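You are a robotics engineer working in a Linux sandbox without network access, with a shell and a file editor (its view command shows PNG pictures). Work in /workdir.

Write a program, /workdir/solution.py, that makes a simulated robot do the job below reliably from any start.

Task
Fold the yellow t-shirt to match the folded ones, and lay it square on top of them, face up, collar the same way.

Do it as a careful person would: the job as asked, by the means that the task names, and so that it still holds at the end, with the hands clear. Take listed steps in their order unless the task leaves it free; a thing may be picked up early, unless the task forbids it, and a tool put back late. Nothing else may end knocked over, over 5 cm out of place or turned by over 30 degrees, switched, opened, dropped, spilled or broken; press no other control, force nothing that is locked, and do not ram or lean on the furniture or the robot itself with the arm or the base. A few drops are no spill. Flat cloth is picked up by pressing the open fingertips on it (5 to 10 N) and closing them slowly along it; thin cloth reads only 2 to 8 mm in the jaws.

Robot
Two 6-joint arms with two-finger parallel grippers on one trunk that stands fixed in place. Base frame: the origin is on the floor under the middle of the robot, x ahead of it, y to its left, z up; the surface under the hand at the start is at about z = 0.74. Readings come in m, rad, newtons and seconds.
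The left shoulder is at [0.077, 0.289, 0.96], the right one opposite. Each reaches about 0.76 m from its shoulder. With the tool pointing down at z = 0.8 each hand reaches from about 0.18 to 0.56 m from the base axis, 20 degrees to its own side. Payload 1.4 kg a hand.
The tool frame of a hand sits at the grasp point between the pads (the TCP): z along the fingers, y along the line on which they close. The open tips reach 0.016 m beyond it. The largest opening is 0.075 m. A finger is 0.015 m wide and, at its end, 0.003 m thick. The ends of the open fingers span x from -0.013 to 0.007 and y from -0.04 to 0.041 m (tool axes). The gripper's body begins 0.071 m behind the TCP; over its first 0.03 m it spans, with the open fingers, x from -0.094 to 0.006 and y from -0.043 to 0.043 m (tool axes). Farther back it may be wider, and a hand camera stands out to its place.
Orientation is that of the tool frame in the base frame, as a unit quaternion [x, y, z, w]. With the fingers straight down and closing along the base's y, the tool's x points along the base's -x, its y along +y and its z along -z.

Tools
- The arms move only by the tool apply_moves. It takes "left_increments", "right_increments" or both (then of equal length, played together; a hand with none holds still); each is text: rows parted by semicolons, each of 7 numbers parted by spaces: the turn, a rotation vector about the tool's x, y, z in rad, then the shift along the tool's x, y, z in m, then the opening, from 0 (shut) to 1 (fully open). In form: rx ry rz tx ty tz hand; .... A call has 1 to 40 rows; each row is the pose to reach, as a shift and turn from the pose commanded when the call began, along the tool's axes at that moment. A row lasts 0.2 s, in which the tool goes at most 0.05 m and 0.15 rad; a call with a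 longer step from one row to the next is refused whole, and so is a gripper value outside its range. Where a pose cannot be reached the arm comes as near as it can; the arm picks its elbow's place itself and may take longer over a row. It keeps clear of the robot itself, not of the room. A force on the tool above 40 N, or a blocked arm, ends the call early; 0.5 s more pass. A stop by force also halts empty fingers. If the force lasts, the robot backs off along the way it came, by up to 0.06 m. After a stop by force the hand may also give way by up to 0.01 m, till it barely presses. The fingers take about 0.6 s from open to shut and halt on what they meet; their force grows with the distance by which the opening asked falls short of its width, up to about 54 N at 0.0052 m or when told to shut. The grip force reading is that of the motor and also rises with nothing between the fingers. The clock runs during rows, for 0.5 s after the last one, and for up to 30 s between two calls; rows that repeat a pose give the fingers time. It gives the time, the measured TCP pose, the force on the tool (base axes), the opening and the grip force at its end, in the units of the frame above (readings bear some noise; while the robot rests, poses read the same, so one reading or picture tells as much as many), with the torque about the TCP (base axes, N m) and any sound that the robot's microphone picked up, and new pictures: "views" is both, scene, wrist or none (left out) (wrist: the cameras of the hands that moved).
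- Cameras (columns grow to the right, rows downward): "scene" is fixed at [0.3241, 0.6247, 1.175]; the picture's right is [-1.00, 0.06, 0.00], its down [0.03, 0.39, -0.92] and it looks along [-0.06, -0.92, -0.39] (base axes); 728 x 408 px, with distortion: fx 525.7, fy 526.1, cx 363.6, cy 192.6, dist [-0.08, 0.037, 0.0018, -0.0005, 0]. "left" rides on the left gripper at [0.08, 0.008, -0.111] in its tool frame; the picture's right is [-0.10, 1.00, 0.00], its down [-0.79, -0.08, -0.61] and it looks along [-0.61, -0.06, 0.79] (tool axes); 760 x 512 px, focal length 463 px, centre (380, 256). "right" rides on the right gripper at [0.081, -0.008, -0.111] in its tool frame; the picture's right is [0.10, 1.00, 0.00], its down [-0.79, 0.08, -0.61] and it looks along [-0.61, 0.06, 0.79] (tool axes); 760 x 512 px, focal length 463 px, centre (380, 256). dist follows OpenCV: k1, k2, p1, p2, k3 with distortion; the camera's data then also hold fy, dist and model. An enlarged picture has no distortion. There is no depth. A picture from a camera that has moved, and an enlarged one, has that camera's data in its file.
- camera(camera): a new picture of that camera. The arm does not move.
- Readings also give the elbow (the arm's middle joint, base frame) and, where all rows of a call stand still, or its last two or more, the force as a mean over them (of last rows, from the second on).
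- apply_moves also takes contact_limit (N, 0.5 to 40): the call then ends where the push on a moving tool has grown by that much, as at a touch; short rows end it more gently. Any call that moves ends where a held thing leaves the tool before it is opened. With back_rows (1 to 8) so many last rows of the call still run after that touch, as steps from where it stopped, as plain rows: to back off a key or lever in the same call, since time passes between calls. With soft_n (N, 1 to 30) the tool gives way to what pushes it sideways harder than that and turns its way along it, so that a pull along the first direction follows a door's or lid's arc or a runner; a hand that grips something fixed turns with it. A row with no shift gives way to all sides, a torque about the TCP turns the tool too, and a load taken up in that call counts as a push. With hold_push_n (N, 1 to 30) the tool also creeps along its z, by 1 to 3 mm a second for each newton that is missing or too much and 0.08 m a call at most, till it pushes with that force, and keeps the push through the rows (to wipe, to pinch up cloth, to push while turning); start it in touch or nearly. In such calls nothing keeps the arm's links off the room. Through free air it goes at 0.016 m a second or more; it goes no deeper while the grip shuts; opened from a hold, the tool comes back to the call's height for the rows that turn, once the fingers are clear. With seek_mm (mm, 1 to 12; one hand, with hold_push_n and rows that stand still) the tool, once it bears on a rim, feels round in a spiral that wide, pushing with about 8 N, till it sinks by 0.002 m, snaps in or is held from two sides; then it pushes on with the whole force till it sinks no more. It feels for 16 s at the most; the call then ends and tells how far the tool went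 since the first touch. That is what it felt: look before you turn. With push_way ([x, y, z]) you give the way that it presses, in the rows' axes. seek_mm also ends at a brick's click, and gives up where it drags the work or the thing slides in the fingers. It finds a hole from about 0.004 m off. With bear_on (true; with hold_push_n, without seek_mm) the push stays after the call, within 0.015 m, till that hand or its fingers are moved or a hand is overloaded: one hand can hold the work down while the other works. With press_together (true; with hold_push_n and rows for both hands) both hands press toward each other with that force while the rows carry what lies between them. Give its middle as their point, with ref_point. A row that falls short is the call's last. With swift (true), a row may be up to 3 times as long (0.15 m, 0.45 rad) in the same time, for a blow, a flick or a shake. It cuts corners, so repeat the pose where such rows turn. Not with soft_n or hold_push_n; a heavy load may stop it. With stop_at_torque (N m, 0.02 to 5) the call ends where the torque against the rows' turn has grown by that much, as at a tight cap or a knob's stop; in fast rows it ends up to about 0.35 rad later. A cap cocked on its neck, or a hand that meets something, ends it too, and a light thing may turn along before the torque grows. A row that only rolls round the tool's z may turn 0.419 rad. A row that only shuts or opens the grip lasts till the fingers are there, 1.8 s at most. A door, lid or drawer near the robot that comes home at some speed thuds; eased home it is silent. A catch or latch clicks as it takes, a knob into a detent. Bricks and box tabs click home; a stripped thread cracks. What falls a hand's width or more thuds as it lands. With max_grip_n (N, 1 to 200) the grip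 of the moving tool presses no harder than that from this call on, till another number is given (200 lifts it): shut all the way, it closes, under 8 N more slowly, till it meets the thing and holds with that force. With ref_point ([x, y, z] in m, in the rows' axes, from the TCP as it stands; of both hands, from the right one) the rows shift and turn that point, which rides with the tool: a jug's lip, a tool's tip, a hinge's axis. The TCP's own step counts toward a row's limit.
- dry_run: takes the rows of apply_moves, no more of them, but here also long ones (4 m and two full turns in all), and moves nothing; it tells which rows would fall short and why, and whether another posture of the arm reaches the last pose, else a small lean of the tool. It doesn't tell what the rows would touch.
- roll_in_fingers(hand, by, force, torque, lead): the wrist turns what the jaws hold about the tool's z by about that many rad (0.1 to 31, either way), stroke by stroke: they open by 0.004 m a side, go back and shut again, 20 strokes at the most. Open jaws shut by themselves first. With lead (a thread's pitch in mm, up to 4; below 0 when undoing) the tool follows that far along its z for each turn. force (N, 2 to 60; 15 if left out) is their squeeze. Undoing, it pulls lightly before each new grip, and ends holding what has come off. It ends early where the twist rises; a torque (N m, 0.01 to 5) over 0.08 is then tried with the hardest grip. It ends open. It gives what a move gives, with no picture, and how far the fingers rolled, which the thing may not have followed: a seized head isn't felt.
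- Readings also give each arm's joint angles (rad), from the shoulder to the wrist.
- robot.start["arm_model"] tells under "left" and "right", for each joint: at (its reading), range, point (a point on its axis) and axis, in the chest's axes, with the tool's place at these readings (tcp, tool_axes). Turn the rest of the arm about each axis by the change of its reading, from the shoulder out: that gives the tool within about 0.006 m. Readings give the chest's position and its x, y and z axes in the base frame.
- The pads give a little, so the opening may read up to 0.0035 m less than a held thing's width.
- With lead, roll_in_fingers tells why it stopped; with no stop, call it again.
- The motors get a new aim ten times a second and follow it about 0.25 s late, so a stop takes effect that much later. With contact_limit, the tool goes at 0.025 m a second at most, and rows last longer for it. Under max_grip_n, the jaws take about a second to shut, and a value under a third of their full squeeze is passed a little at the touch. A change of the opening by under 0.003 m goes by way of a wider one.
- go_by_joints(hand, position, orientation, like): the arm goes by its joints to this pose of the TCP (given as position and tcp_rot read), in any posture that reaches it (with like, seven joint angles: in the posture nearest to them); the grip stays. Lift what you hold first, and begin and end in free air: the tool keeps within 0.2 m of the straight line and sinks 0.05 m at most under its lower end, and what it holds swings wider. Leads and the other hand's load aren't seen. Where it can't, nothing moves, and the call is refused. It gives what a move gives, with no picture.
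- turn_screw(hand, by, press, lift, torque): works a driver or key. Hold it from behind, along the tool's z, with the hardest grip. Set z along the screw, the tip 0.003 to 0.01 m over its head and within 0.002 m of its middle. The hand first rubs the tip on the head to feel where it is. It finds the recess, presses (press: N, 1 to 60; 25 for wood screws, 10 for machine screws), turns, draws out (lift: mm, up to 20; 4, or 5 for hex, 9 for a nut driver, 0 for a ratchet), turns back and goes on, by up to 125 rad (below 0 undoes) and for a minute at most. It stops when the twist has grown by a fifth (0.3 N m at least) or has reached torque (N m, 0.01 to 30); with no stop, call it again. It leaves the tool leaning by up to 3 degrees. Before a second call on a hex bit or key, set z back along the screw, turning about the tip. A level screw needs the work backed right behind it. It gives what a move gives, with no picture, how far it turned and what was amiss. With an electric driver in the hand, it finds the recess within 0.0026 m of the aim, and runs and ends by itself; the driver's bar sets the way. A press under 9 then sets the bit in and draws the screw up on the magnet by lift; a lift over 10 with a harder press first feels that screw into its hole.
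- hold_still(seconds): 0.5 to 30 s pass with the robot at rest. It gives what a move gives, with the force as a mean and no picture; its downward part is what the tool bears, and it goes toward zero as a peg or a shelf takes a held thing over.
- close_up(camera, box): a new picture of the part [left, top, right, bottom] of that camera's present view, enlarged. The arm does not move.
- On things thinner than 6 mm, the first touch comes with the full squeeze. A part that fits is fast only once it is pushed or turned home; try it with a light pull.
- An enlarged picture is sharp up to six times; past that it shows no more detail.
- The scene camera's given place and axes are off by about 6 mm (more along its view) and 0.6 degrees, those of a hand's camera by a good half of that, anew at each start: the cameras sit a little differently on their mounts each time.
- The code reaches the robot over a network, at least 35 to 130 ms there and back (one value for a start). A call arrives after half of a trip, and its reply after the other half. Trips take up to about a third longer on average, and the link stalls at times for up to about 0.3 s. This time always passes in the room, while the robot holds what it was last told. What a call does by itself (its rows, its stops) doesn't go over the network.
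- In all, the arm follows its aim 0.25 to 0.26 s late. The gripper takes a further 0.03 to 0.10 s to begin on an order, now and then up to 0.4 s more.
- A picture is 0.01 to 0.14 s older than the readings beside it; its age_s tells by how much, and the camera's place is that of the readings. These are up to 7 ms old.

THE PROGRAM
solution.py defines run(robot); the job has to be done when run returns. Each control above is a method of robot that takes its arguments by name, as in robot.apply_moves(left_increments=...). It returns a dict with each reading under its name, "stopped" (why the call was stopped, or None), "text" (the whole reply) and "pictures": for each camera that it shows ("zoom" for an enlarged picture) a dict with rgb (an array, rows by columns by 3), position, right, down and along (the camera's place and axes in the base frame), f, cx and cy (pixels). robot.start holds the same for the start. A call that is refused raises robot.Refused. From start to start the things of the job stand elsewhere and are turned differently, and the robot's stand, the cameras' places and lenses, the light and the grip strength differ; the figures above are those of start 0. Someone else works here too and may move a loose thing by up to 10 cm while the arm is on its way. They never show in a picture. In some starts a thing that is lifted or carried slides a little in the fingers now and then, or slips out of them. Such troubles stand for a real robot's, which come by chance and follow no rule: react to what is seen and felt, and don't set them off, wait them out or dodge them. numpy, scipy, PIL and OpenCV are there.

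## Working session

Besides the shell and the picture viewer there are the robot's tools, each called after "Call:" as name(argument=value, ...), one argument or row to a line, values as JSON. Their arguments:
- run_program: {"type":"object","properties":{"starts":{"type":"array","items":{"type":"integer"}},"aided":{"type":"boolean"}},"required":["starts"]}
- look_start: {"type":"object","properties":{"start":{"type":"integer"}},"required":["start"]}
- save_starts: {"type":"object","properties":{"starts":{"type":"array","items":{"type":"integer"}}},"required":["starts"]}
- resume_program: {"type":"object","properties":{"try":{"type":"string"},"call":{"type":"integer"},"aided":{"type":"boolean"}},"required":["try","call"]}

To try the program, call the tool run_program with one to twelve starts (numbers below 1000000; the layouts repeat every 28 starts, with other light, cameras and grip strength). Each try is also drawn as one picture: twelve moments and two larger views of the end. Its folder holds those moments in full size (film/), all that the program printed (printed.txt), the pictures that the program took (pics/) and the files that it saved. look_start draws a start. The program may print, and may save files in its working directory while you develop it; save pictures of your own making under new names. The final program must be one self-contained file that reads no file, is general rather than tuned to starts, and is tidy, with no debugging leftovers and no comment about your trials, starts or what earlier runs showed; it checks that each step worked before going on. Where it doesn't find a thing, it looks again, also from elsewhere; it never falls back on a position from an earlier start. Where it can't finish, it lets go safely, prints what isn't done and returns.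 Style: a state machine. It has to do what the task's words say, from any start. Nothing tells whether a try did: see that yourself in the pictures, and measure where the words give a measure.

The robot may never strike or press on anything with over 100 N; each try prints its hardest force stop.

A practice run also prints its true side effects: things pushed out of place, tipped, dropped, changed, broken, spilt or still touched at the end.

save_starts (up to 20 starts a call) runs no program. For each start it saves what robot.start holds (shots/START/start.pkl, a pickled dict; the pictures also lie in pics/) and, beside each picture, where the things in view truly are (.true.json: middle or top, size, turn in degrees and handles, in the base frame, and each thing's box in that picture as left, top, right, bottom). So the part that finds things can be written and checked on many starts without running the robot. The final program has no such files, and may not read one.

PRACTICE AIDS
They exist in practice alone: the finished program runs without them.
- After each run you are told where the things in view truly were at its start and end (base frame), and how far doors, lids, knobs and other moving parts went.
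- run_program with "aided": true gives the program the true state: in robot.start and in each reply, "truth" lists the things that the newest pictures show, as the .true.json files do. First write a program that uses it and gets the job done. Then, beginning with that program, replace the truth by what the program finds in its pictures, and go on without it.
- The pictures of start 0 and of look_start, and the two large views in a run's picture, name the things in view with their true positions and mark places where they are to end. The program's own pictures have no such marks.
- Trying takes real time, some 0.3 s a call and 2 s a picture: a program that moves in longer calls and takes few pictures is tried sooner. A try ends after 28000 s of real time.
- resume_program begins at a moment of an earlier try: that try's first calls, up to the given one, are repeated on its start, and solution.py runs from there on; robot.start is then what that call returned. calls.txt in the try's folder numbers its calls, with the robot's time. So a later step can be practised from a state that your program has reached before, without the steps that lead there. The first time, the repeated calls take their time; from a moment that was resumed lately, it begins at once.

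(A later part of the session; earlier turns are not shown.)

View /workdir/dev/ov0.png

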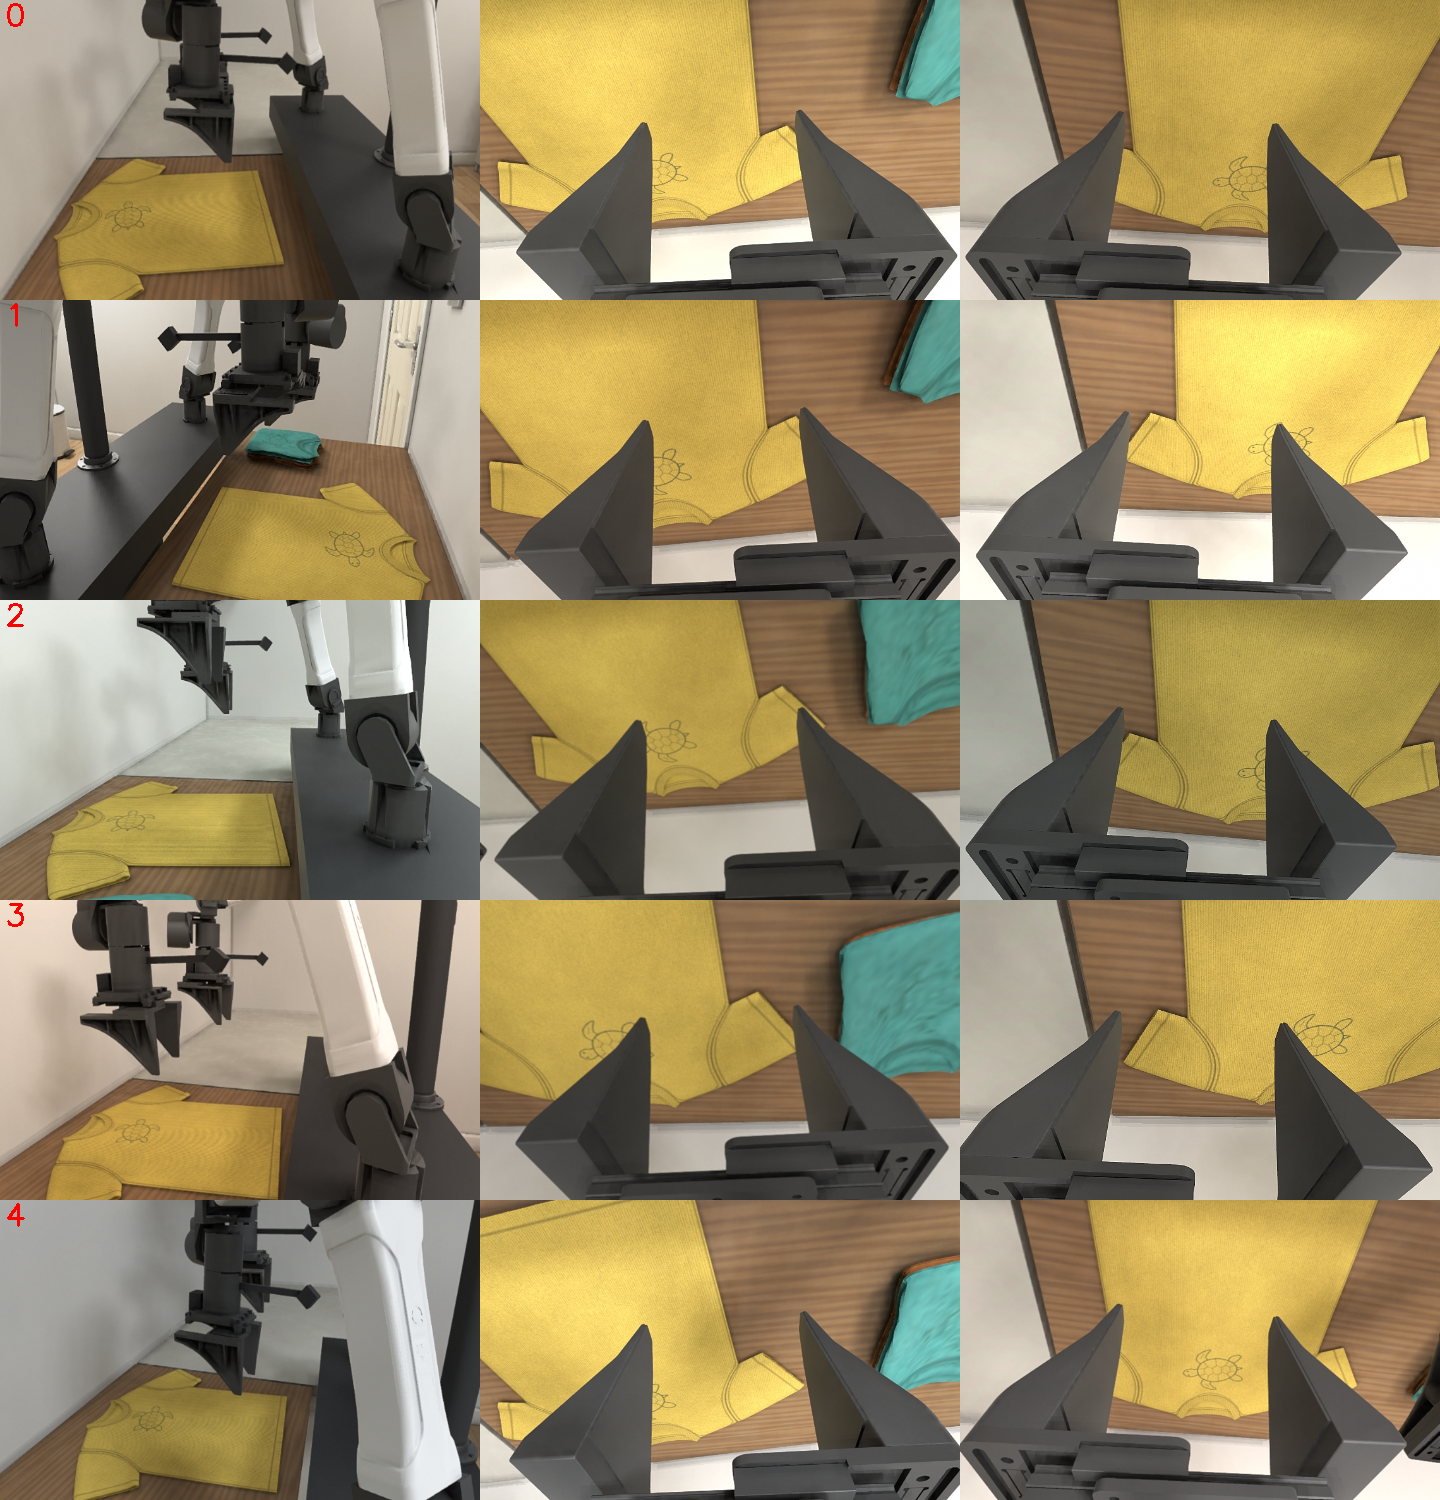

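View /workdir/dev/ov1.png

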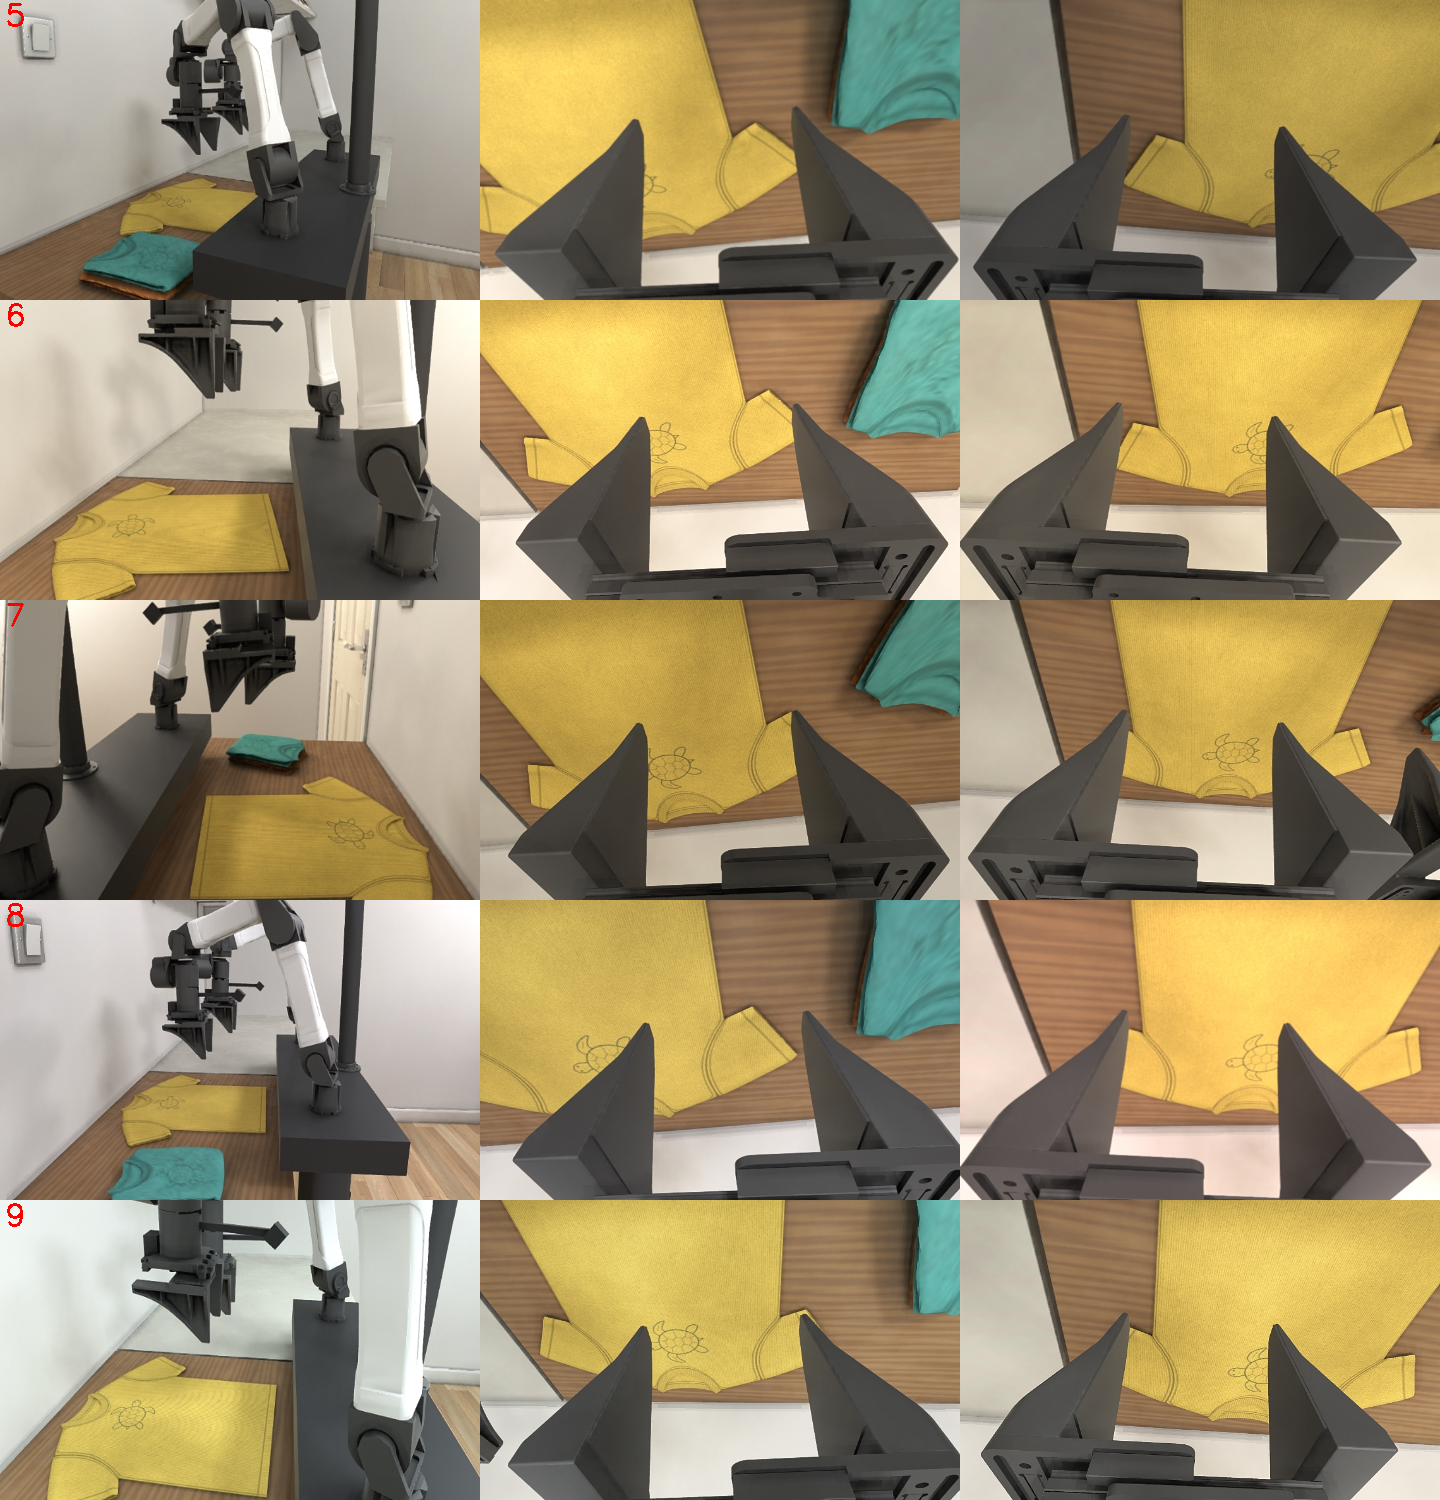

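View /workdir/dev/ov2.png

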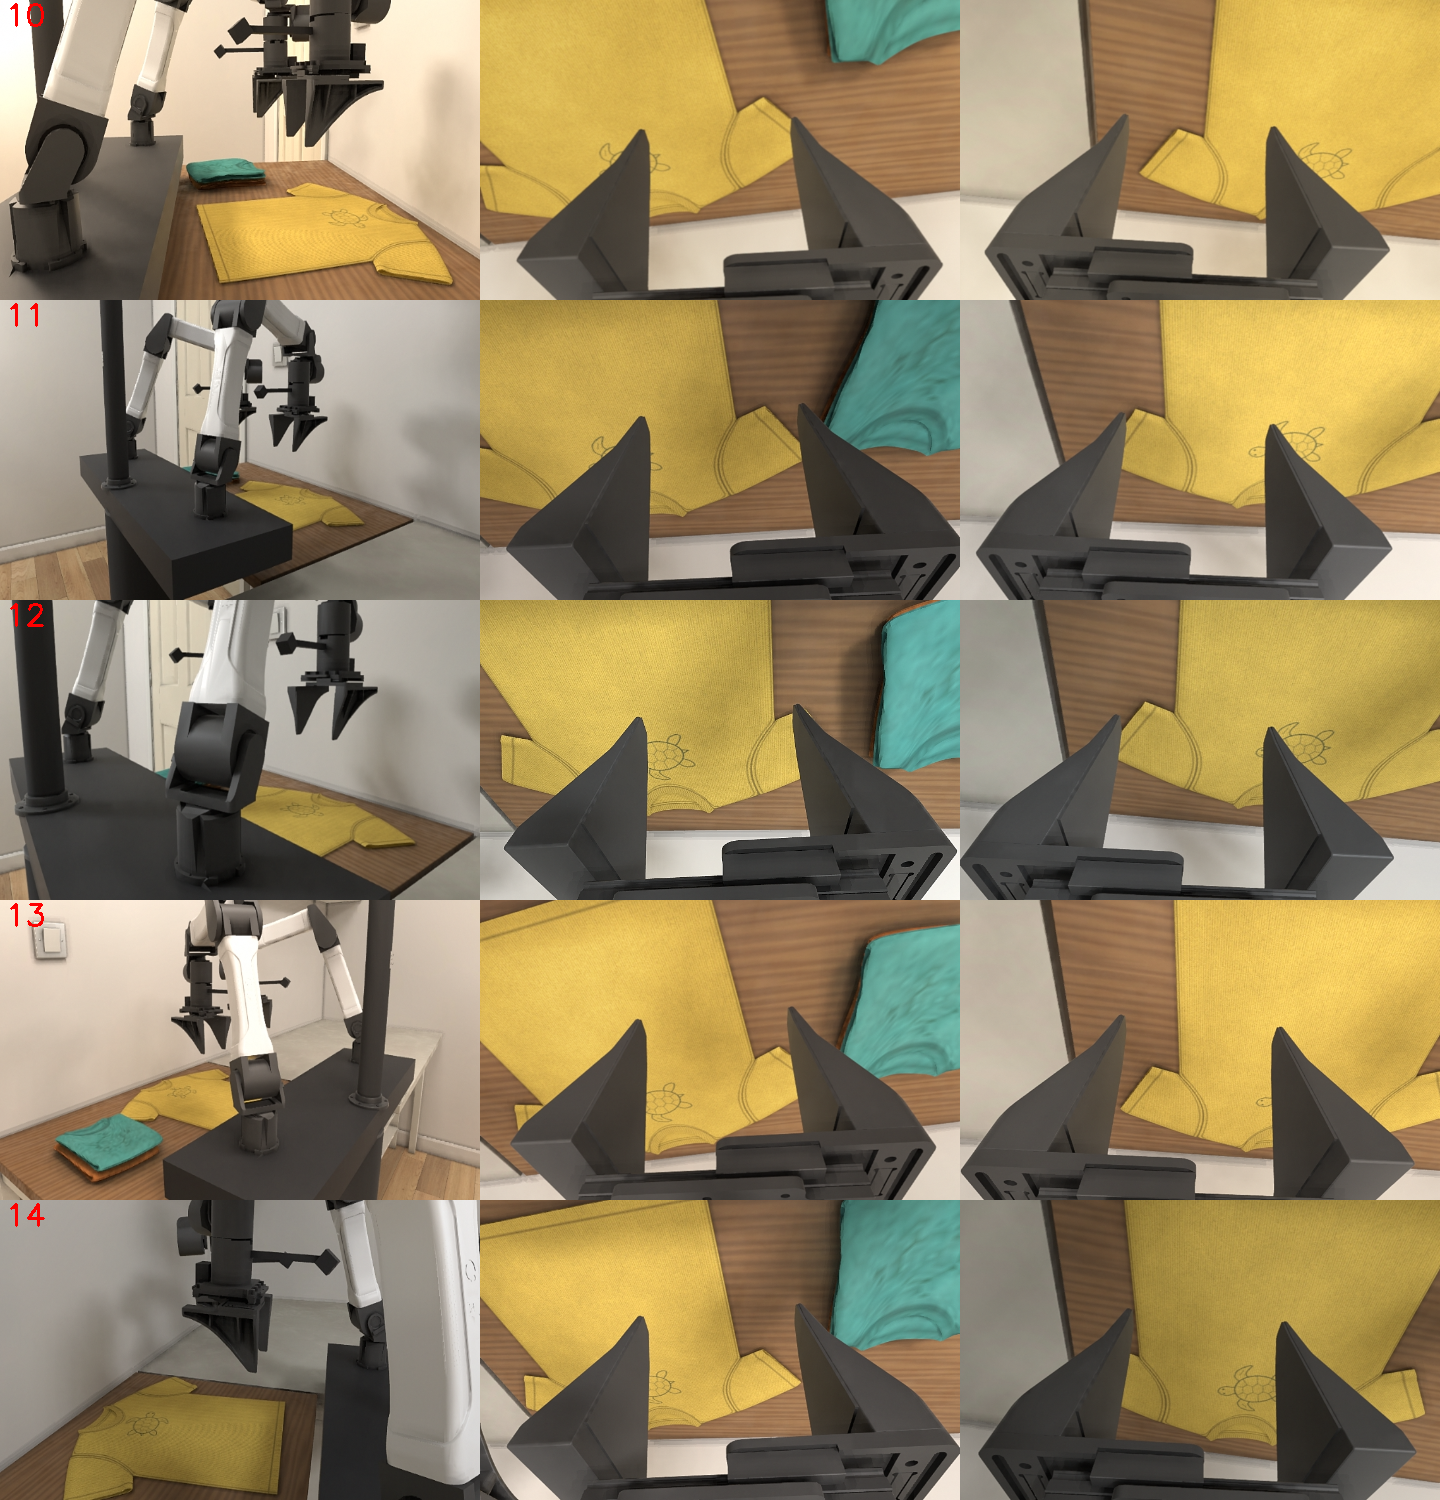

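```bash
cd /workdir; which gcc g++ cc clang rustc go tcc; python3 -V; pip list 2>/dev/null | head -50; cat > dev/kin.py <<'E'
import pickle,numpy as np
from scipy.spatial.transform import Rotation as Rot
from scipy.optimize import least_squares
st=pickle.load(open('/workdir/shots/0/start.pkl','rb'))
M=st['arm_model']; CH=np.array([0,0,0.96])
IDX=[0,1,3,4,5,6]
def fk(h,q,pts=False):
    m=M[h]; R=np.eye(3); t=np.zeros(3); P=[]
    for k,i in enumerate(IDX):
        a=np.array(m['axis'][i]); a=a/np.linalg.norm(a); p=np.array(m['point'][i])
        P.append(R@p+t+CH)
        Ri=Rot.from_rotvec(a*(q[k]-m['at'][i])).as_matrix()
        t=t+R@(p-Ri@p); R=R@Ri
    T=np.array(m['tool_axes']).T
    if pts: return R@np.array(m['tcp'])+t+CH, R@T, P
    return R@np.array(m['tcp'])+t+CH, R@T
def ik(h,p,R,q0=None):
    m=M[h]; lo=[m['range'][i][0] for i in IDX]; hi=[m['range'][i][1] for i in IDX]
    if q0 is None: q0=[m['at'][i] for i in IDX]
    def f(q):
        pp,RR=fk(h,q); return np.r_[pp-p,0.2*Rot.from_matrix(RR@R.T).as_rotvec()]
    r=least_squares(f,np.clip(q0,np.array(lo)+1e-4,np.array(hi)-1e-4),bounds=(lo,hi),xtol=1e-5,ftol=1e-6,max_nfev=40)
    return r.x,np.linalg.norm(r.fun)
DOWN=np.diag([-1.,1,-1])
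def ori(yaw=0,tilt=0,az=0):
    # fingers lean by tilt toward azimuth az
    return Rot.from_rotvec(np.radians(tilt)*np.array([np.sin(np.radians(az)),-np.cos(np.radians(az)),0])).as_matrix()@Rot.from_euler('z',yaw,degrees=True).as_matrix()@DOWN
if __name__=='__main__':
    print(ori(0,30)[:,2])
    for z in (0.755,0.9,1.05,1.2):
      for tilt in (0,20,40):
        print('z',z,'tilt',tilt)
        for y in (0.5,0.3,0.1,0,-0.1,-0.2,-0.3):
            s=''
            for x in np.arange(0.15,0.81,0.05):
                az=np.degrees(np.arctan2(y-0.3,x-0.06))
                q,e=ik('left',np.array([x,y,z]),ori(0,tilt,az))
                s+=' #' if e<1e-3 else ' .'
            print('  y %5.2f'%y,s)
E
time python3 dev/kin.py | paste - - - - - - - - | awk -F'\t' '{print $1; for(i=2;i<=8;i++) printf "%s%s", $i, (i%2?"\n":"   "); print ""}'
```

```text
Python 3.13.15
[ 0.5        0.        -0.8660254]
z 0.755 tilt 0     y  0.50  # # # # # # # # . . . . . .
  y  0.30  # # # # # # # # # . . . . .     y  0.10  # # # # # # # # . . . . . .
  y  0.00  # # # # # # # . . . . . . .     y -0.10  # # # # # . . . . . . . . .
  y -0.20  # # . . . . . . . . . . . .   
  y -0.30  . . . . . . . . . . . . . .
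z 0.755 tilt 20     y  0.50  # # # # # # # # # # . . . .
  y  0.30  . # # # # # # # # # . . . .     y  0.10  # # # # # # # # # # . . . .
  y  0.00  # # # # # # # # # . . . . .     y -0.10  # # # # # # # . . . . . . .
  y -0.20  # # # # # . . . . . . . . .   
  y -0.30  # . . . . . . . . . . . . .
z 0.755 tilt 40     y  0.50  . # # # # # # # # # # . . .
  y  0.30  . . . # # # # # # # # # . .     y  0.10  . # # # # # # # # # # . . .
  y  0.00  # # # # # # # # # # . . . .     y -0.10  # # # # # # # # # . . . . .
  y -0.20  # # # # # # # # . . . . . .   
  y -0.30  # # # # # . . . . . . . . .
z 0.9 tilt 0     y  0.50  # # # # # # # . . . . . . .
  y  0.30  # # # # # # # # . . . . . .     y  0.10  # # # # # # # . . . . . . .
  y  0.00  # # # # # # . . . . . . . .     y -0.10  # # # # . . . . . . . . . .
  y -0.20  . . . . . . . . . . . . . .   
  y -0.30  . . . . . . . . . . . . . .
z 0.9 tilt 20     y  0.50  # # # # # # # # # . . . . .
  y  0.30  # # # # # # # # # # . . . .     y  0.10  # # # # # # # # # . . . . .
  y  0.00  # # # # # # # # . . . . . .     y -0.10  # # # # # # # . . . . . . .
  y -0.20  # # # # . . . . . . . . . .   
  y -0.30  . . . . . . . . . . . . . .
z 0.9 tilt 40     y  0.50  # # # # # # # # # # # . . .
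  y  0.30  # # # # # # # # # # # . . .     y  0.10  # # # # # # # # # # # . . .
  y  0.00  # # # # # # # # # # . . . .     y -0.10  # # # # # # # # # . . . . .
  y -0.20  # # # # # # # . . . . . . .   
  y -0.30  # # # # . . . . . . . . . .
z 1.05 tilt 0     y  0.50  . . . . . . . . . . . . . .
  y  0.30  . . . . . . . . . . . . . .     y  0.10  . . . . . . . . . . . . . .
  y  0.00  . . . . . . . . . . . . . .     y -0.10  . . . . . . . . . . . . . .
  y -0.20  . . . . . . . . . . . . . .   
  y -0.30  . . . . . . . . . . . . . .
z 1.05 tilt 20     y  0.50  # # # # # # # . . . . . . .
  y  0.30  . # # # # # # # . . . . . .     y  0.10  # # # # # # # . . . . . . .
  y  0.00  # # # # # # . . . . . . . .     y -0.10  # # # # . . . . . . . . . .
  y -0.20  . . . . . . . . . . . . . .   
  y -0.30  . . . . . . . . . . . . . .
z 1.05 tilt 40     y  0.50  # # # # # # # # # . . . . .
  y  0.30  # # # # # # # # # # . . . .     y  0.10  # # # # # # # # # . . . . .
  y  0.00  # # # # # # # # . . . . . .     y -0.10  # # # # # # # . . . . . . .
  y -0.20  # # # # # . . . . . . . . .   
  y -0.30  . . . . . . . . . . . . . .
z 1.2 tilt 0     y  0.50  . . . . . . . . . . . . . .
  y  0.30  . . . . . . . . . . . . . .     y  0.10  . . . . . . . . . . . . . .
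  y  0.00  . . . . . . . . . . . . . .     y -0.10  . . . . . . . . . . . . . .
  y -0.20  . . . . . . . . . . . . . .   
  y -0.30  . . . . . . . . . . . . . .
z 1.2 tilt 20     y  0.50  . . . . . . . . . . . . . .
  y  0.30  . . . . . . . . . . . . . .     y  0.10  . . . . . . . . . . . . . .
  y  0.00  . . . . . . . . . . . . . .     y -0.10  . . . . . . . . . . . . . .
  y -0.20  . . . . . . . . . . . . . .   
  y -0.30  . . . . . . . . . . . . . .
z 1.2 tilt 40     y  0.50  # # # # # . . . . . . . . .
  y  0.30  . . . # # # . . . . . . . .     y  0.10  # # # # # . . . . . . . . .
  y  0.00  # # # # . . . . . . . . . .     y -0.10  # # . . . . . . . . . . . .
  y -0.20  . . . . . . . . . . . . . .   
  y -0.30  . . . . . . . . . . . . . .
   
   
   
   which: no gcc in (/usr/local/sbin:/usr/local/bin:/usr/sbin:/usr/bin:/sbin:/bin)
which: no g++ in (/usr/local/sbin:/usr/local/bin:/usr/sbin:/usr/bin:/sbin:/bin)
which: no cc in (/usr/local/sbin:/usr/local/bin:/usr/sbin:/usr/bin:/sbin:/bin)
which: no clang in (/usr/local/sbin:/usr/local/bin:/usr/sbin:/usr/bin:/sbin:/bin)
which: no rustc in (/usr/local/sbin:/usr/local/bin:/usr/sbin:/usr/bin:/sbin:/bin)
which: no go in (/usr/local/sbin:/usr/local/bin:/usr/sbin:/usr/bin:/sbin:/bin)
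which: no tcc in (/usr/local/sbin:/usr/local/bin:/usr/sbin:/usr/bin:/sbin:/bin)

real	1m8.685s
user	1m7.554s
sys	0m0.268s
```

```bash
cd /workdir; cat > dev/lib0.py <<'E'
import numpy as np, cv2, time, pickle, os
from scipy.spatial.transform import Rotation as Rot
np.set_printoptions(precision=4,suppress=True,linewidth=160)
DOWN=np.diag([-1.,1,-1])
BASE={'left':np.array([0.06,0.3]),'right':np.array([0.06,-0.3])}
def ori(yaw=0,tilt=0,az=0):
    a=np.radians(az)
    return Rot.from_rotvec(np.radians(tilt)*np.array([np.sin(a),-np.cos(a),0])).as_matrix()@Rot.from_euler('z',yaw,degrees=True).as_matrix()@DOWN
class Bot:
    def __init__(s,robot):
        s.r=robot; s.last=robot.start; s.cmd={}; s.grip={}; s.n=0
        for h in BASE:
            s.cmd[h]=s.pose(h); s.grip[h]=1.0 if s.last[h+'_gripper_width']>0.06 else (0.0 if s.last[h+'_gripper_width']<0.012 else s.last[h+'_gripper_width']/0.075)
    def pose(s,h):
        return np.array(s.last[h+'_position'],float),Rot.from_quat(s.last[h+'_tcp_rot']).as_matrix()
    def sync(s,h): s.cmd[h]=s.pose(h)
    def rows(s,h,pts):
        p0,R0=s.cmd[h]; out=[]
        for p,R,g in pts:
            rv=Rot.from_matrix(R0.T@R).as_rotvec(); t=R0.T@(p-p0)
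            out.append(' '.join('%.5f'%v for v in (*rv,*t,g)))
        return '; '.join(out)
    def play(s,paths,tag='',**kw):
        n=max(len(v) for v in paths.values())
        paths={h:list(v)+[v[-1]]*(n-len(v)) for h,v in paths.items()}
        for k in range(0,n,40):
            t0=time.time()
            a={h+'_increments':s.rows(h,v[k:k+40]) for h,v in paths.items()}
            kk=dict(kw)
            if k+40<n: kk.pop('views',None)
            s.last=s.r.apply_moves(**a,**kk)
            for h,v in paths.items():
                p,R,g=v[min(k+39,n-1)]; s.cmd[h]=(p,R); s.grip[h]=g
            s.report(tag,paths,time.time()-t0)
            if s.last['stopped']: break
        return s.last
    def report(s,tag,hs,dt=0):
        L=s.last
        print('[%s] t=%.1f real=%.1f stop=%s'%(tag,L['t'],dt,L['stopped']))
        for h in hs:
            p,R=s.pose(h); pc,Rc=s.cmd[h]
            print('    %s p=%s err=%s rerr=%s F=%s w=%.4f gf=%.1f'%(h[0],p,(p-pc)*1000,np.degrees(Rot.from_matrix(R@Rc.T).as_rotvec()).round(1),L[h+'_force'],L[h+'_gripper_width'],L[h+'_grasp_force']))
    def go(s,tag='',step=0.04,turn=0.12,hold=0,kw={},**tg):
        # tg: left=[(p,R,g),...] waypoints, played in step
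        tg={h:(v if isinstance(v,list) else [v]) for h,v in tg.items()}
        cur={h:(*s.cmd[h],s.grip[h]) for h in tg}; paths={h:[] for h in tg}
        for i in range(max(len(v) for v in tg.values())):
            nx={}
            for h,v in tg.items():
                p,R,g=v[min(i,len(v)-1)]
                nx[h]=(cur[h][0] if p is None else np.array(p,float),cur[h][1] if R is None else R,cur[h][2] if g is None else g)
            n=max(1,max(int(np.ceil(max(np.linalg.norm(nx[h][0]-cur[h][0])/step,Rot.from_matrix(nx[h][1]@cur[h][1].T).magnitude()/turn))) for h in tg))
            for h in tg:
                rv=Rot.from_matrix(nx[h][1]@cur[h][1].T).as_rotvec()
                for k in range(1,n+1):
                    f=k/n
                    paths[h].append((cur[h][0]*(1-f)+nx[h][0]*f,Rot.from_rotvec(rv*f).as_matrix()@cur[h][1],cur[h][2]*(1-f)+nx[h][2]*f))
            cur=nx
        for h in tg: paths[h]+=[paths[h][-1]]*hold
        return s.play(paths,tag,**kw)
    def pic(s,c,name=None):
        r=s.r.camera(camera=c); p=r['pictures'][c]
        s.n+=1
        pickle.dump((p,{k:v for k,v in r.items() if k!='pictures'},{k:v for k,v in s.last.items() if k!='pictures'}),open('p%02d_%s_%s.pkl'%(s.n,c,name or ''),'wb'))
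        return p
E
cat > dev/e1.py <<'E'
def run(robot):
    b=Bot(robot)
    print(os.getcwd(), os.path.exists('/workdir/dev'))
    print([k for k in dir(robot) if not k.startswith('_')])
    b.go('look',left=((0.36,0.39,0.98),ori(0,0),1),right=((0.36,-0.1,0.98),ori(0,0),1),hold=2)
    print(b.last['text'])
    b.pic('left'); b.pic('right')
    b.go('look2',left=((0.30,0.39,0.95),ori(0,25,180),1),right=((0.36,-0.05,0.98),ori(0,10,180),1),hold=2)
    b.pic('left'); b.pic('right')
    robot.close_up(camera='scene',box=[60,200,260,400])
    r=robot.dry_run(left_increments='0 0 0 -0.5 0 0 1'); print(r['text'])
    b.go('over',left=((0.30,0.10,0.80),ori(0),1),right=((0.30,-0.13,0.80),ori(0),1),hold=2)
    b.pic('scene');b.pic('left')
    b.go('touch',left=((0.30,0.10,0.74),None,1),kw=dict(contact_limit=4),step=0.01)
    print(b.last['text'])
    b.sync('left')
    b.go('hold',left=(None,None,1),hold=2)
    b.go('press',left=(None,None,1),hold=7,kw=dict(hold_push_n=7))
    print(b.last['text'])
    b.sync('left')
    b.pic('scene');b.pic('left')
    p,R=b.cmd['left']
    b.play({'left':[(p,R,g) for g in np.linspace(1,0,12)]+[(p,R,0)]*3},'pinch',hold_push_n=7)
    print(b.last['text'])
    b.sync('left')
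    b.pic('scene');b.pic('left')
    p,R=b.cmd['left']
    b.go('lift',left=(p+[0,0,0.10],R,0),step=0.02,hold=2)
    print(b.last['text'])
    b.pic('scene');b.pic('left');b.pic('right')
    b.go('lift',left=(p+[0,0,0.22],R,0),step=0.02,hold=2)
    b.pic('scene');b.pic('left');b.pic('right')
E
cat dev/lib0.py dev/e1.py > solution.py
```

```text
(no output)
```

Call:
run_program(
  starts=[0],
  aided=true,
)

```text
start 0: the program ran to its end; ended at 26 s after 27 calls; force stops 0; side effects: turtle tee is still touched; picture: runs/004_start0/film.png
truly, at the start (base frame, m): yellow t-shirt middle [0.452, -0.015, 0.742]; folded teal t-shirt middle [0.319, 0.391, 0.771], turned -85.0 degrees; folded orange t-shirt middle [0.331, 0.399, 0.75], turned -88.0 degrees
truly, at the end (base frame, m): yellow t-shirt middle [0.425, 0.046, 0.803]; folded teal t-shirt middle [0.319, 0.391, 0.771], turned -85.0 degrees
ight_gripper_width: 0.0752
right_grasp_force: 0.1
right_joint angles: [0.459, 0.393, 0.0, 2.14, 0.517, 1.606, 0.461]
right_elbow: [0.168, -0.2471, 1.2004]
left joints allow a turn about the tool's z of: [2.618, -1.571]
chest position: [-0.0001, 0.0001, 0.96]
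chest axes: [[1.0, 0.0, 0.0001], [0.0, 1.0, 0.0], [-0.0001, 0.0, 1.0]]
[pinch] t=20.9 real=69.6 stop=None
    l p=[0.3865 0.0913 0.7572] err=[13.5 -5.  -0.1] rerr=[-1.1 -2.4 -0.1] F=[-5.5, 2.6, 9.4] w=0.0042 gf=54.3
t: 20.9
left_position: [0.3865, 0.0913, 0.7572]
left_tcp_rot: [0.001, 0.992, -0.014, 0.126]
left_force: [-5.5, 2.6, 9.4]
left_mean force: [-5.83, 1.99, 9.83]
left_ft_torque: [0.03, -0.07, 0.05]
left_gripper_width: 0.0042
left_grasp_force: 54.3
left_joint angles: [0.557, 0.656, 0.0, 1.885, 0.372, 1.681, 0.543]
left_elbow: [0.2142, 0.2056, 1.1696]
right_position: [0.3167, -0.1584, 0.7938]
right_tcp_rot: [0.002, 0.999, 0.005, 0.049]
right_force: [2.2, 2.3, -0.3]
right_mean force: [1.94, 2.32, -0.07]
right_ft_torque: [0.01, 0.1, -0.07]
right_gripper_width: 0.0752
right_grasp_force: 0.2
right_joint angles: [0.457, 0.393, 0.0, 2.142, 0.517, 1.606, 0.459]
right_elbow: [0.1685, -0.2478, 1.2033]
left joints allow a turn about the tool's z of: [2.618, -1.571]
chest position: [-0.0001, 0.0001, 0.96]
chest axes: [[1.0, 0.0, 0.0001], [0.0, 1.0, 0.0], [-0.0001, 0.0, 1.0]]
[lift] t=23.2 real=19.8 stop=None
    l p=[0.3776 0.0972 0.825 ] err=[ -8.9   5.9 -32.2] rerr=[ 2.   3.1 -0. ] F=[-0.5, -0.4, -3.5] w=0.0042 gf=54.0
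t: 23.2
left_position: [0.3776, 0.0972, 0.825]
left_tcp_rot: [0.003, 0.995, 0.003, 0.099]
left_force: [-0.5, -0.4, -3.5]
left_mean force: [-0.15, -0.1, -3.68]
left_ft_torque: [-0.09, -0.07, -0.04]
left_gripper_width: 0.0042
left_grasp_force: 54.0
left_joint angles: [0.557, 0.522, 0.0, 1.782, 0.67, 1.681, 0.541]
left_elbow: [0.187, 0.2175, 1.1886]
right_position: [0.3167, -0.1586, 0.7937]
right_tcp_rot: [0.002, 0.999, 0.004, 0.049]
right_force: [2.0, 1.6, 0.0]
right_mean force: [2.01, 2.13, 0.0]
right_ft_torque: [0.06, 0.1, -0.1]
right_gripper_width: 0.0752
right_grasp_force: 0.0
right_joint angles: [0.457, 0.393, 0.0, 2.142, 0.517, 1.606, 0.459]
right_elbow: [0.1685, -0.2478, 1.2033]
left joints allow a turn about the tool's z of: [2.618, -1.396]
chest position: [0.0, 0.0001, 0.96]
chest axes: [[1.0, 0.0, 0.0], [0.0, 1.0, 0.0], [0.0, 0.0, 1.0]]
[lift] t=25.9 real=18.9 stop=None
    l p=[0.3862 0.0924 0.9444] err=[ -0.3   1.1 -32.8] rerr=[ 2.2  3.3 -0.1] F=[-0.4, 0.6, -3.9] w=0.0042 gf=54.1
```

```bash
cd /workdir; ls -R runs/004_start0 | head -80; cat runs/004_start0/calls.txt; grep -v -E '^(left|right|chest)[_ ]' runs/004_start0/printed.txt
```

```text
runs/004_start0:
calls.txt
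film
film.png
p01_left_.pkl
p02_right_.pkl
p03_left_.pkl
p04_right_.pkl
p05_scene_.pkl
p06_left_.pkl
p07_scene_.pkl
p08_left_.pkl
p09_scene_.pkl
p10_left_.pkl
p11_scene_.pkl
p12_left_.pkl
p13_right_.pkl
p14_scene_.pkl
p15_left_.pkl
p16_right_.pkl
pics
printed.txt
solution.py

runs/004_start0/film:
00_0s.png
01_8s.png
02_8s.png
03_8s.png
04_14s.png
05_15s.png
06_21s.png
07_21s.png
08_23s.png
09_23s.png
10_26s.png
11_26s.png

runs/004_start0/pics:
000_left.json
000_left.png
000_right.json
000_right.png
000_scene.json
000_scene.png
002_left.json
002_left.png
003_right.json
003_right.png
005_left.json
005_left.png
006_right.json
006_right.png
007_zoom.json
007_zoom.png
011_scene.json
011_scene.png
012_left.json
012_left.png
017_scene.json
017_scene.png
018_left.json
018_left.png
021_scene.json
021_scene.png
022_left.json
022_left.png
024_scene.json
024_scene.png
025_left.json
025_left.png
026_right.json
026_right.png
028_scene.json
028_scene.png
029_left.json
029_left.png
030_right.json
030_right.png
1 2.7 s apply_moves
2 2.8 s camera
3 3.0 s camera
4 4.1 s apply_moves
5 4.2 s camera
6 4.4 s camera
7 4.5 s close_up
8 4.7 s dry_run
9 7.5 s apply_moves
10 7.7 s camera
11 7.9 s camera
12 10.9 s apply_moves
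13 12.2 s apply_moves
14 14.4 s apply_moves
15 14.5 s camera
16 14.7 s camera
17 20.9 s apply_moves
18 21.1 s camera
19 21.2 s camera
20 23.2 s apply_moves
21 23.4 s camera
22 23.5 s camera
23 23.7 s camera
24 25.9 s apply_moves
25 26.0 s camera
26 26.2 s camera
27 26.4 s camera
/workdir/runs/004_start0 True
['Refused', 'start']
[look] t=2.7 real=2.3 stop=None
    l p=[0.358  0.3909 0.9809] err=[-2.   0.9  0.9] rerr=[ 0.7 -0.5  0.8] F=[-7.3, -1.9, -4.0] w=0.0749 gf=0.1
    r p=[ 0.3553 -0.0961  0.9828] err=[-4.7  3.9  2.8] rerr=[ 0.9 -0.3  0. ] F=[-6.4, -1.6, -2.4] w=0.0752 gf=0.1
t: 2.7
[look2] t=4.1 real=1.1 stop=None
    l p=[0.3337 0.3885 0.9673] err=[33.7 -1.5 17.3] rerr=[ -0.3 -14.8   0.5] F=[-1.9, -0.5, 0.2] w=0.0749 gf=0.0
    r p=[ 0.361  -0.0867  0.9804] err=[  1.  -36.7   0.4] rerr=[ 0.4 -7.6  0.2] F=[-6.7, -6.1, -4.1] w=0.0752 gf=0.0
[over] t=7.5 real=1.9 stop=None
    l p=[0.356  0.102  0.8203] err=[56.   2.  20.3] rerr=[ -0.3 -11.2  -0.9] F=[-4.0, 2.4, 2.3] w=0.0749 gf=0.0
    r p=[ 0.3168 -0.1574  0.7939] err=[ 16.8 -27.4  -6.1] rerr=[ 0.6 -5.6 -0.2] F=[2.0, 4.4, -0.1] w=0.0752 gf=0.0
[touch] t=10.9 real=2.0 stop=None
    l p=[0.3711 0.0961 0.7665] err=[71.1 -3.9 26.5] rerr=[ -0.3 -12.1  -0.1] F=[-3.8, 0.2, 2.7] w=0.0749 gf=0.1
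t: 10.9
[hold] t=12.2 real=0.8 stop=None
    l p=[0.3723 0.0954 0.7667] err=[ 1.2 -0.7  0.2] rerr=[-0.2 -0.3 -0. ] F=[-2.4, 0.7, 1.9] w=0.0749 gf=0.1
[press] t=14.4 real=12.8 stop=None
    l p=[0.373  0.0963 0.7573] err=[ 1.9  0.2 -9.2] rerr=[-0.1  0.  -0. ] F=[-8.3, 2.5, 9.3] w=0.0748 gf=0.1
t: 14.4
[pinch] t=20.9 real=69.6 stop=None
    l p=[0.3865 0.0913 0.7572] err=[13.5 -5.  -0.1] rerr=[-1.1 -2.4 -0.1] F=[-5.5, 2.6, 9.4] w=0.0042 gf=54.3
t: 20.9
[lift] t=23.2 real=19.8 stop=None
    l p=[0.3776 0.0972 0.825 ] err=[ -8.9   5.9 -32.2] rerr=[ 2.   3.1 -0. ] F=[-0.5, -0.4, -3.5] w=0.0042 gf=54.0
t: 23.2
[lift] t=25.9 real=18.9 stop=None
    l p=[0.3862 0.0924 0.9444] err=[ -0.3   1.1 -32.8] rerr=[ 2.2  3.3 -0.1] F=[-0.4, 0.6, -3.9] w=0.0042 gf=54.1
```

View /workdir/runs/004_start0/film.png

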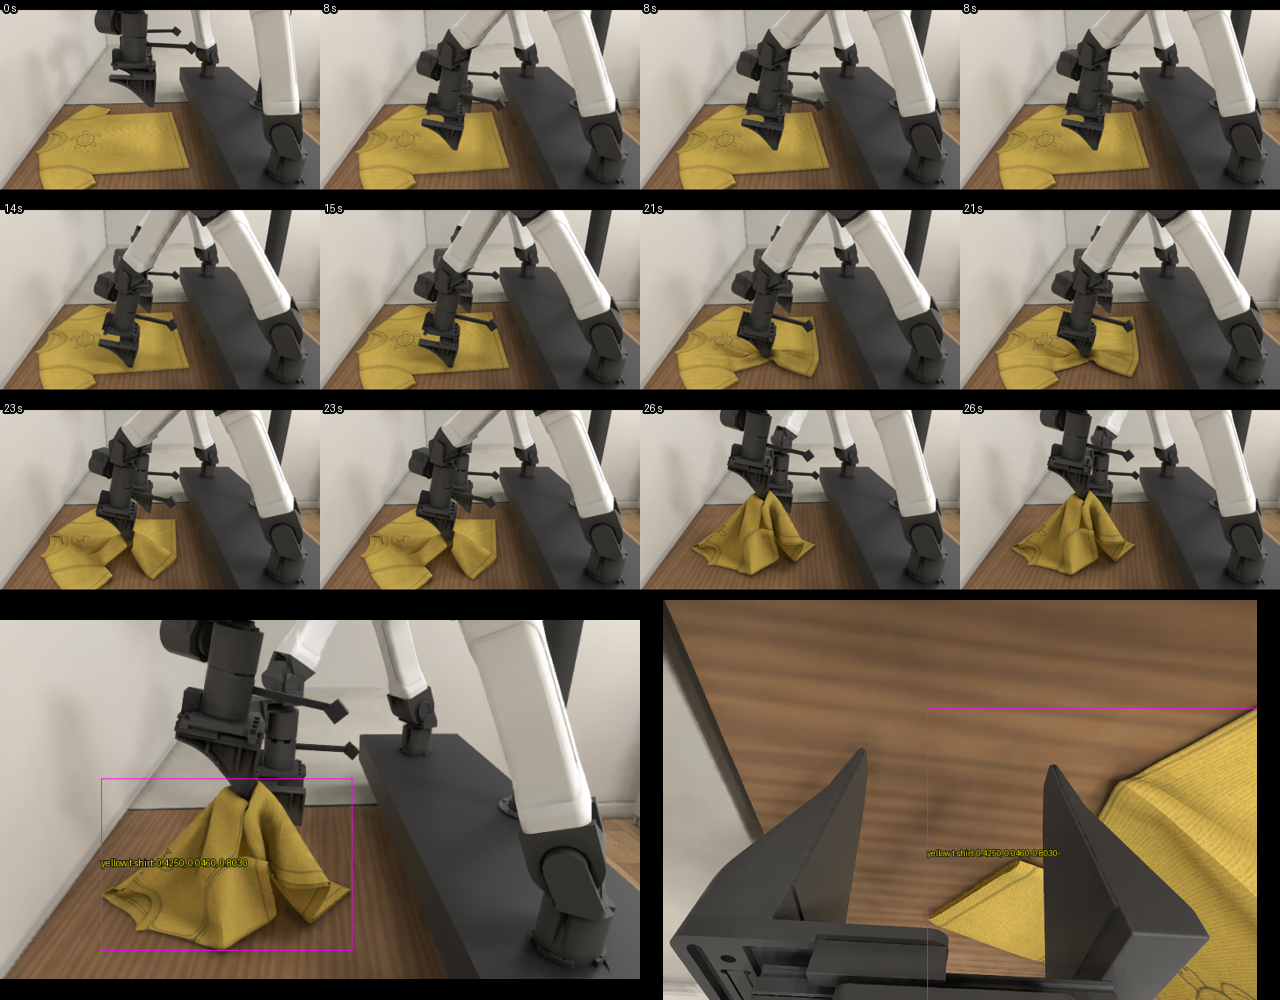

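```bash
cd /workdir; cat > dev/mont.py <<'E'
import sys,cv2,numpy as np,glob
out=sys.argv[1]; cols=int(sys.argv[2]); w=int(sys.argv[3]); fs=sys.argv[4:]
ims=[]
for f in fs:
    im=cv2.imread(f); h=int(w*0.62)
    s=min(w/im.shape[1],h/im.shape[0]); im=cv2.resize(im,None,fx=s,fy=s,interpolation=cv2.INTER_AREA)
    c=np.zeros((h,w,3),np.uint8); c[:im.shape[0],:im.shape[1]]=im[:h,:w]
    cv2.putText(c,f.split('/')[-1][:-4],(4,16),0,0.55,(0,0,255),2); ims.append(c)
while len(ims)%cols: ims.append(ims[0]*0)
cv2.imwrite(out,np.vstack([np.hstack(ims[i:i+cols]) for i in range(0,len(ims),cols)]))
E
P=runs/004_start0/pics; python3 dev/mont.py dev/m.png 2 760 $P/002_left.png $P/005_left.png $P/006_right.png $P/007_zoom.png $P/022_left.png $P/024_scene.png; sed -n 1,30p runs/004_start0/printed.txt; grep -n -A22 'touch' runs/004_start0/printed.txt | head -30
```

```text
/workdir/runs/004_start0 True
['Refused', 'start']
[look] t=2.7 real=2.3 stop=None
    l p=[0.358  0.3909 0.9809] err=[-2.   0.9  0.9] rerr=[ 0.7 -0.5  0.8] F=[-7.3, -1.9, -4.0] w=0.0749 gf=0.1
    r p=[ 0.3553 -0.0961  0.9828] err=[-4.7  3.9  2.8] rerr=[ 0.9 -0.3  0. ] F=[-6.4, -1.6, -2.4] w=0.0752 gf=0.1
t: 2.7
left_position: [0.358, 0.3909, 0.9809]
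left_tcp_rot: [-0.007, 1.0, 0.006, 0.004]
left_force: [-7.3, -1.9, -4.0]
left_mean force: [-6.81, -1.78, -3.36]
left_ft_torque: [0.08, -0.06, 0.05]
left_gripper_width: 0.0749
left_grasp_force: 0.1
left_joint angles: [-0.257, 0.305, 0.0, 1.468, 1.358, 1.581, -0.244]
left_elbow: [0.1557, 0.3233, 1.21]
right_position: [0.3553, -0.0961, 0.9828]
right_tcp_rot: [0.0, 1.0, 0.008, 0.003]
right_force: [-6.4, -1.6, -2.4]
right_mean force: [-8.31, -3.22, -3.6]
right_ft_torque: [0.08, -0.01, -0.08]
right_gripper_width: 0.0752
right_grasp_force: 0.1
right_joint angles: [0.538, 0.482, 0.0, 1.213, 1.435, 1.56, 0.538]
right_elbow: [0.1833, -0.2268, 1.195]
left joints allow a turn about the tool's z of: [1.745, -2.443]
right joints allow a turn about the tool's z of: [1.571, -2.618]
chest position: [0.0, 0.0001, 0.96]
chest axes: [[1.0, 0.0, 0.0], [0.0, 1.0, 0.0], [0.0, 0.0, 1.0]]
[look2] t=4.1 real=1.1 stop=None
    l p=[0.3337 0.3885 0.9673] err=[33.7 -1.5 17.3] rerr=[ -0.3 -14.8   0.5] F=[-1.9, -0.5, 0.2] w=0.0749 gf=0.0
36:[touch] t=10.9 real=2.0 stop=None
37-    l p=[0.3711 0.0961 0.7665] err=[71.1 -3.9 26.5] rerr=[ -0.3 -12.1  -0.1] F=[-3.8, 0.2, 2.7] w=0.0749 gf=0.1
38-t: 10.9
39-left_position: [0.3711, 0.0961, 0.7665]
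40-left_tcp_rot: [0.001, 0.994, -0.003, 0.105]
41-left_force: [-3.8, 0.2, 2.7]
42-left_ft_torque: [-0.03, 0.13, 0.04]
43-left_gripper_width: 0.0749
44-left_grasp_force: 0.1
45-left_joint angles: [0.565, 0.618, 0.0, 1.902, 0.438, 1.677, 0.553]
46-left_elbow: [0.206, 0.2076, 1.1762]
47-right_position: [0.3169, -0.1576, 0.7939]
48-right_tcp_rot: [0.002, 0.999, 0.005, 0.049]
49-right_force: [2.7, 2.6, -0.2]
50-right_ft_torque: [0.05, 0.11, -0.07]
51-right_gripper_width: 0.0752
52-right_grasp_force: 0.0
53-right_joint angles: [0.459, 0.393, 0.0, 2.14, 0.517, 1.606, 0.461]
54-right_elbow: [0.168, -0.2471, 1.2004]
55-left joints allow a turn about the tool's z of: [2.618, -1.396]
56-chest position: [0.0, 0.0001, 0.96]
57-chest axes: [[1.0, 0.0, 0.0], [0.0, 1.0, 0.0], [0.0, 0.0, 1.0]]
58-[hold] t=12.2 real=0.8 stop=None
```

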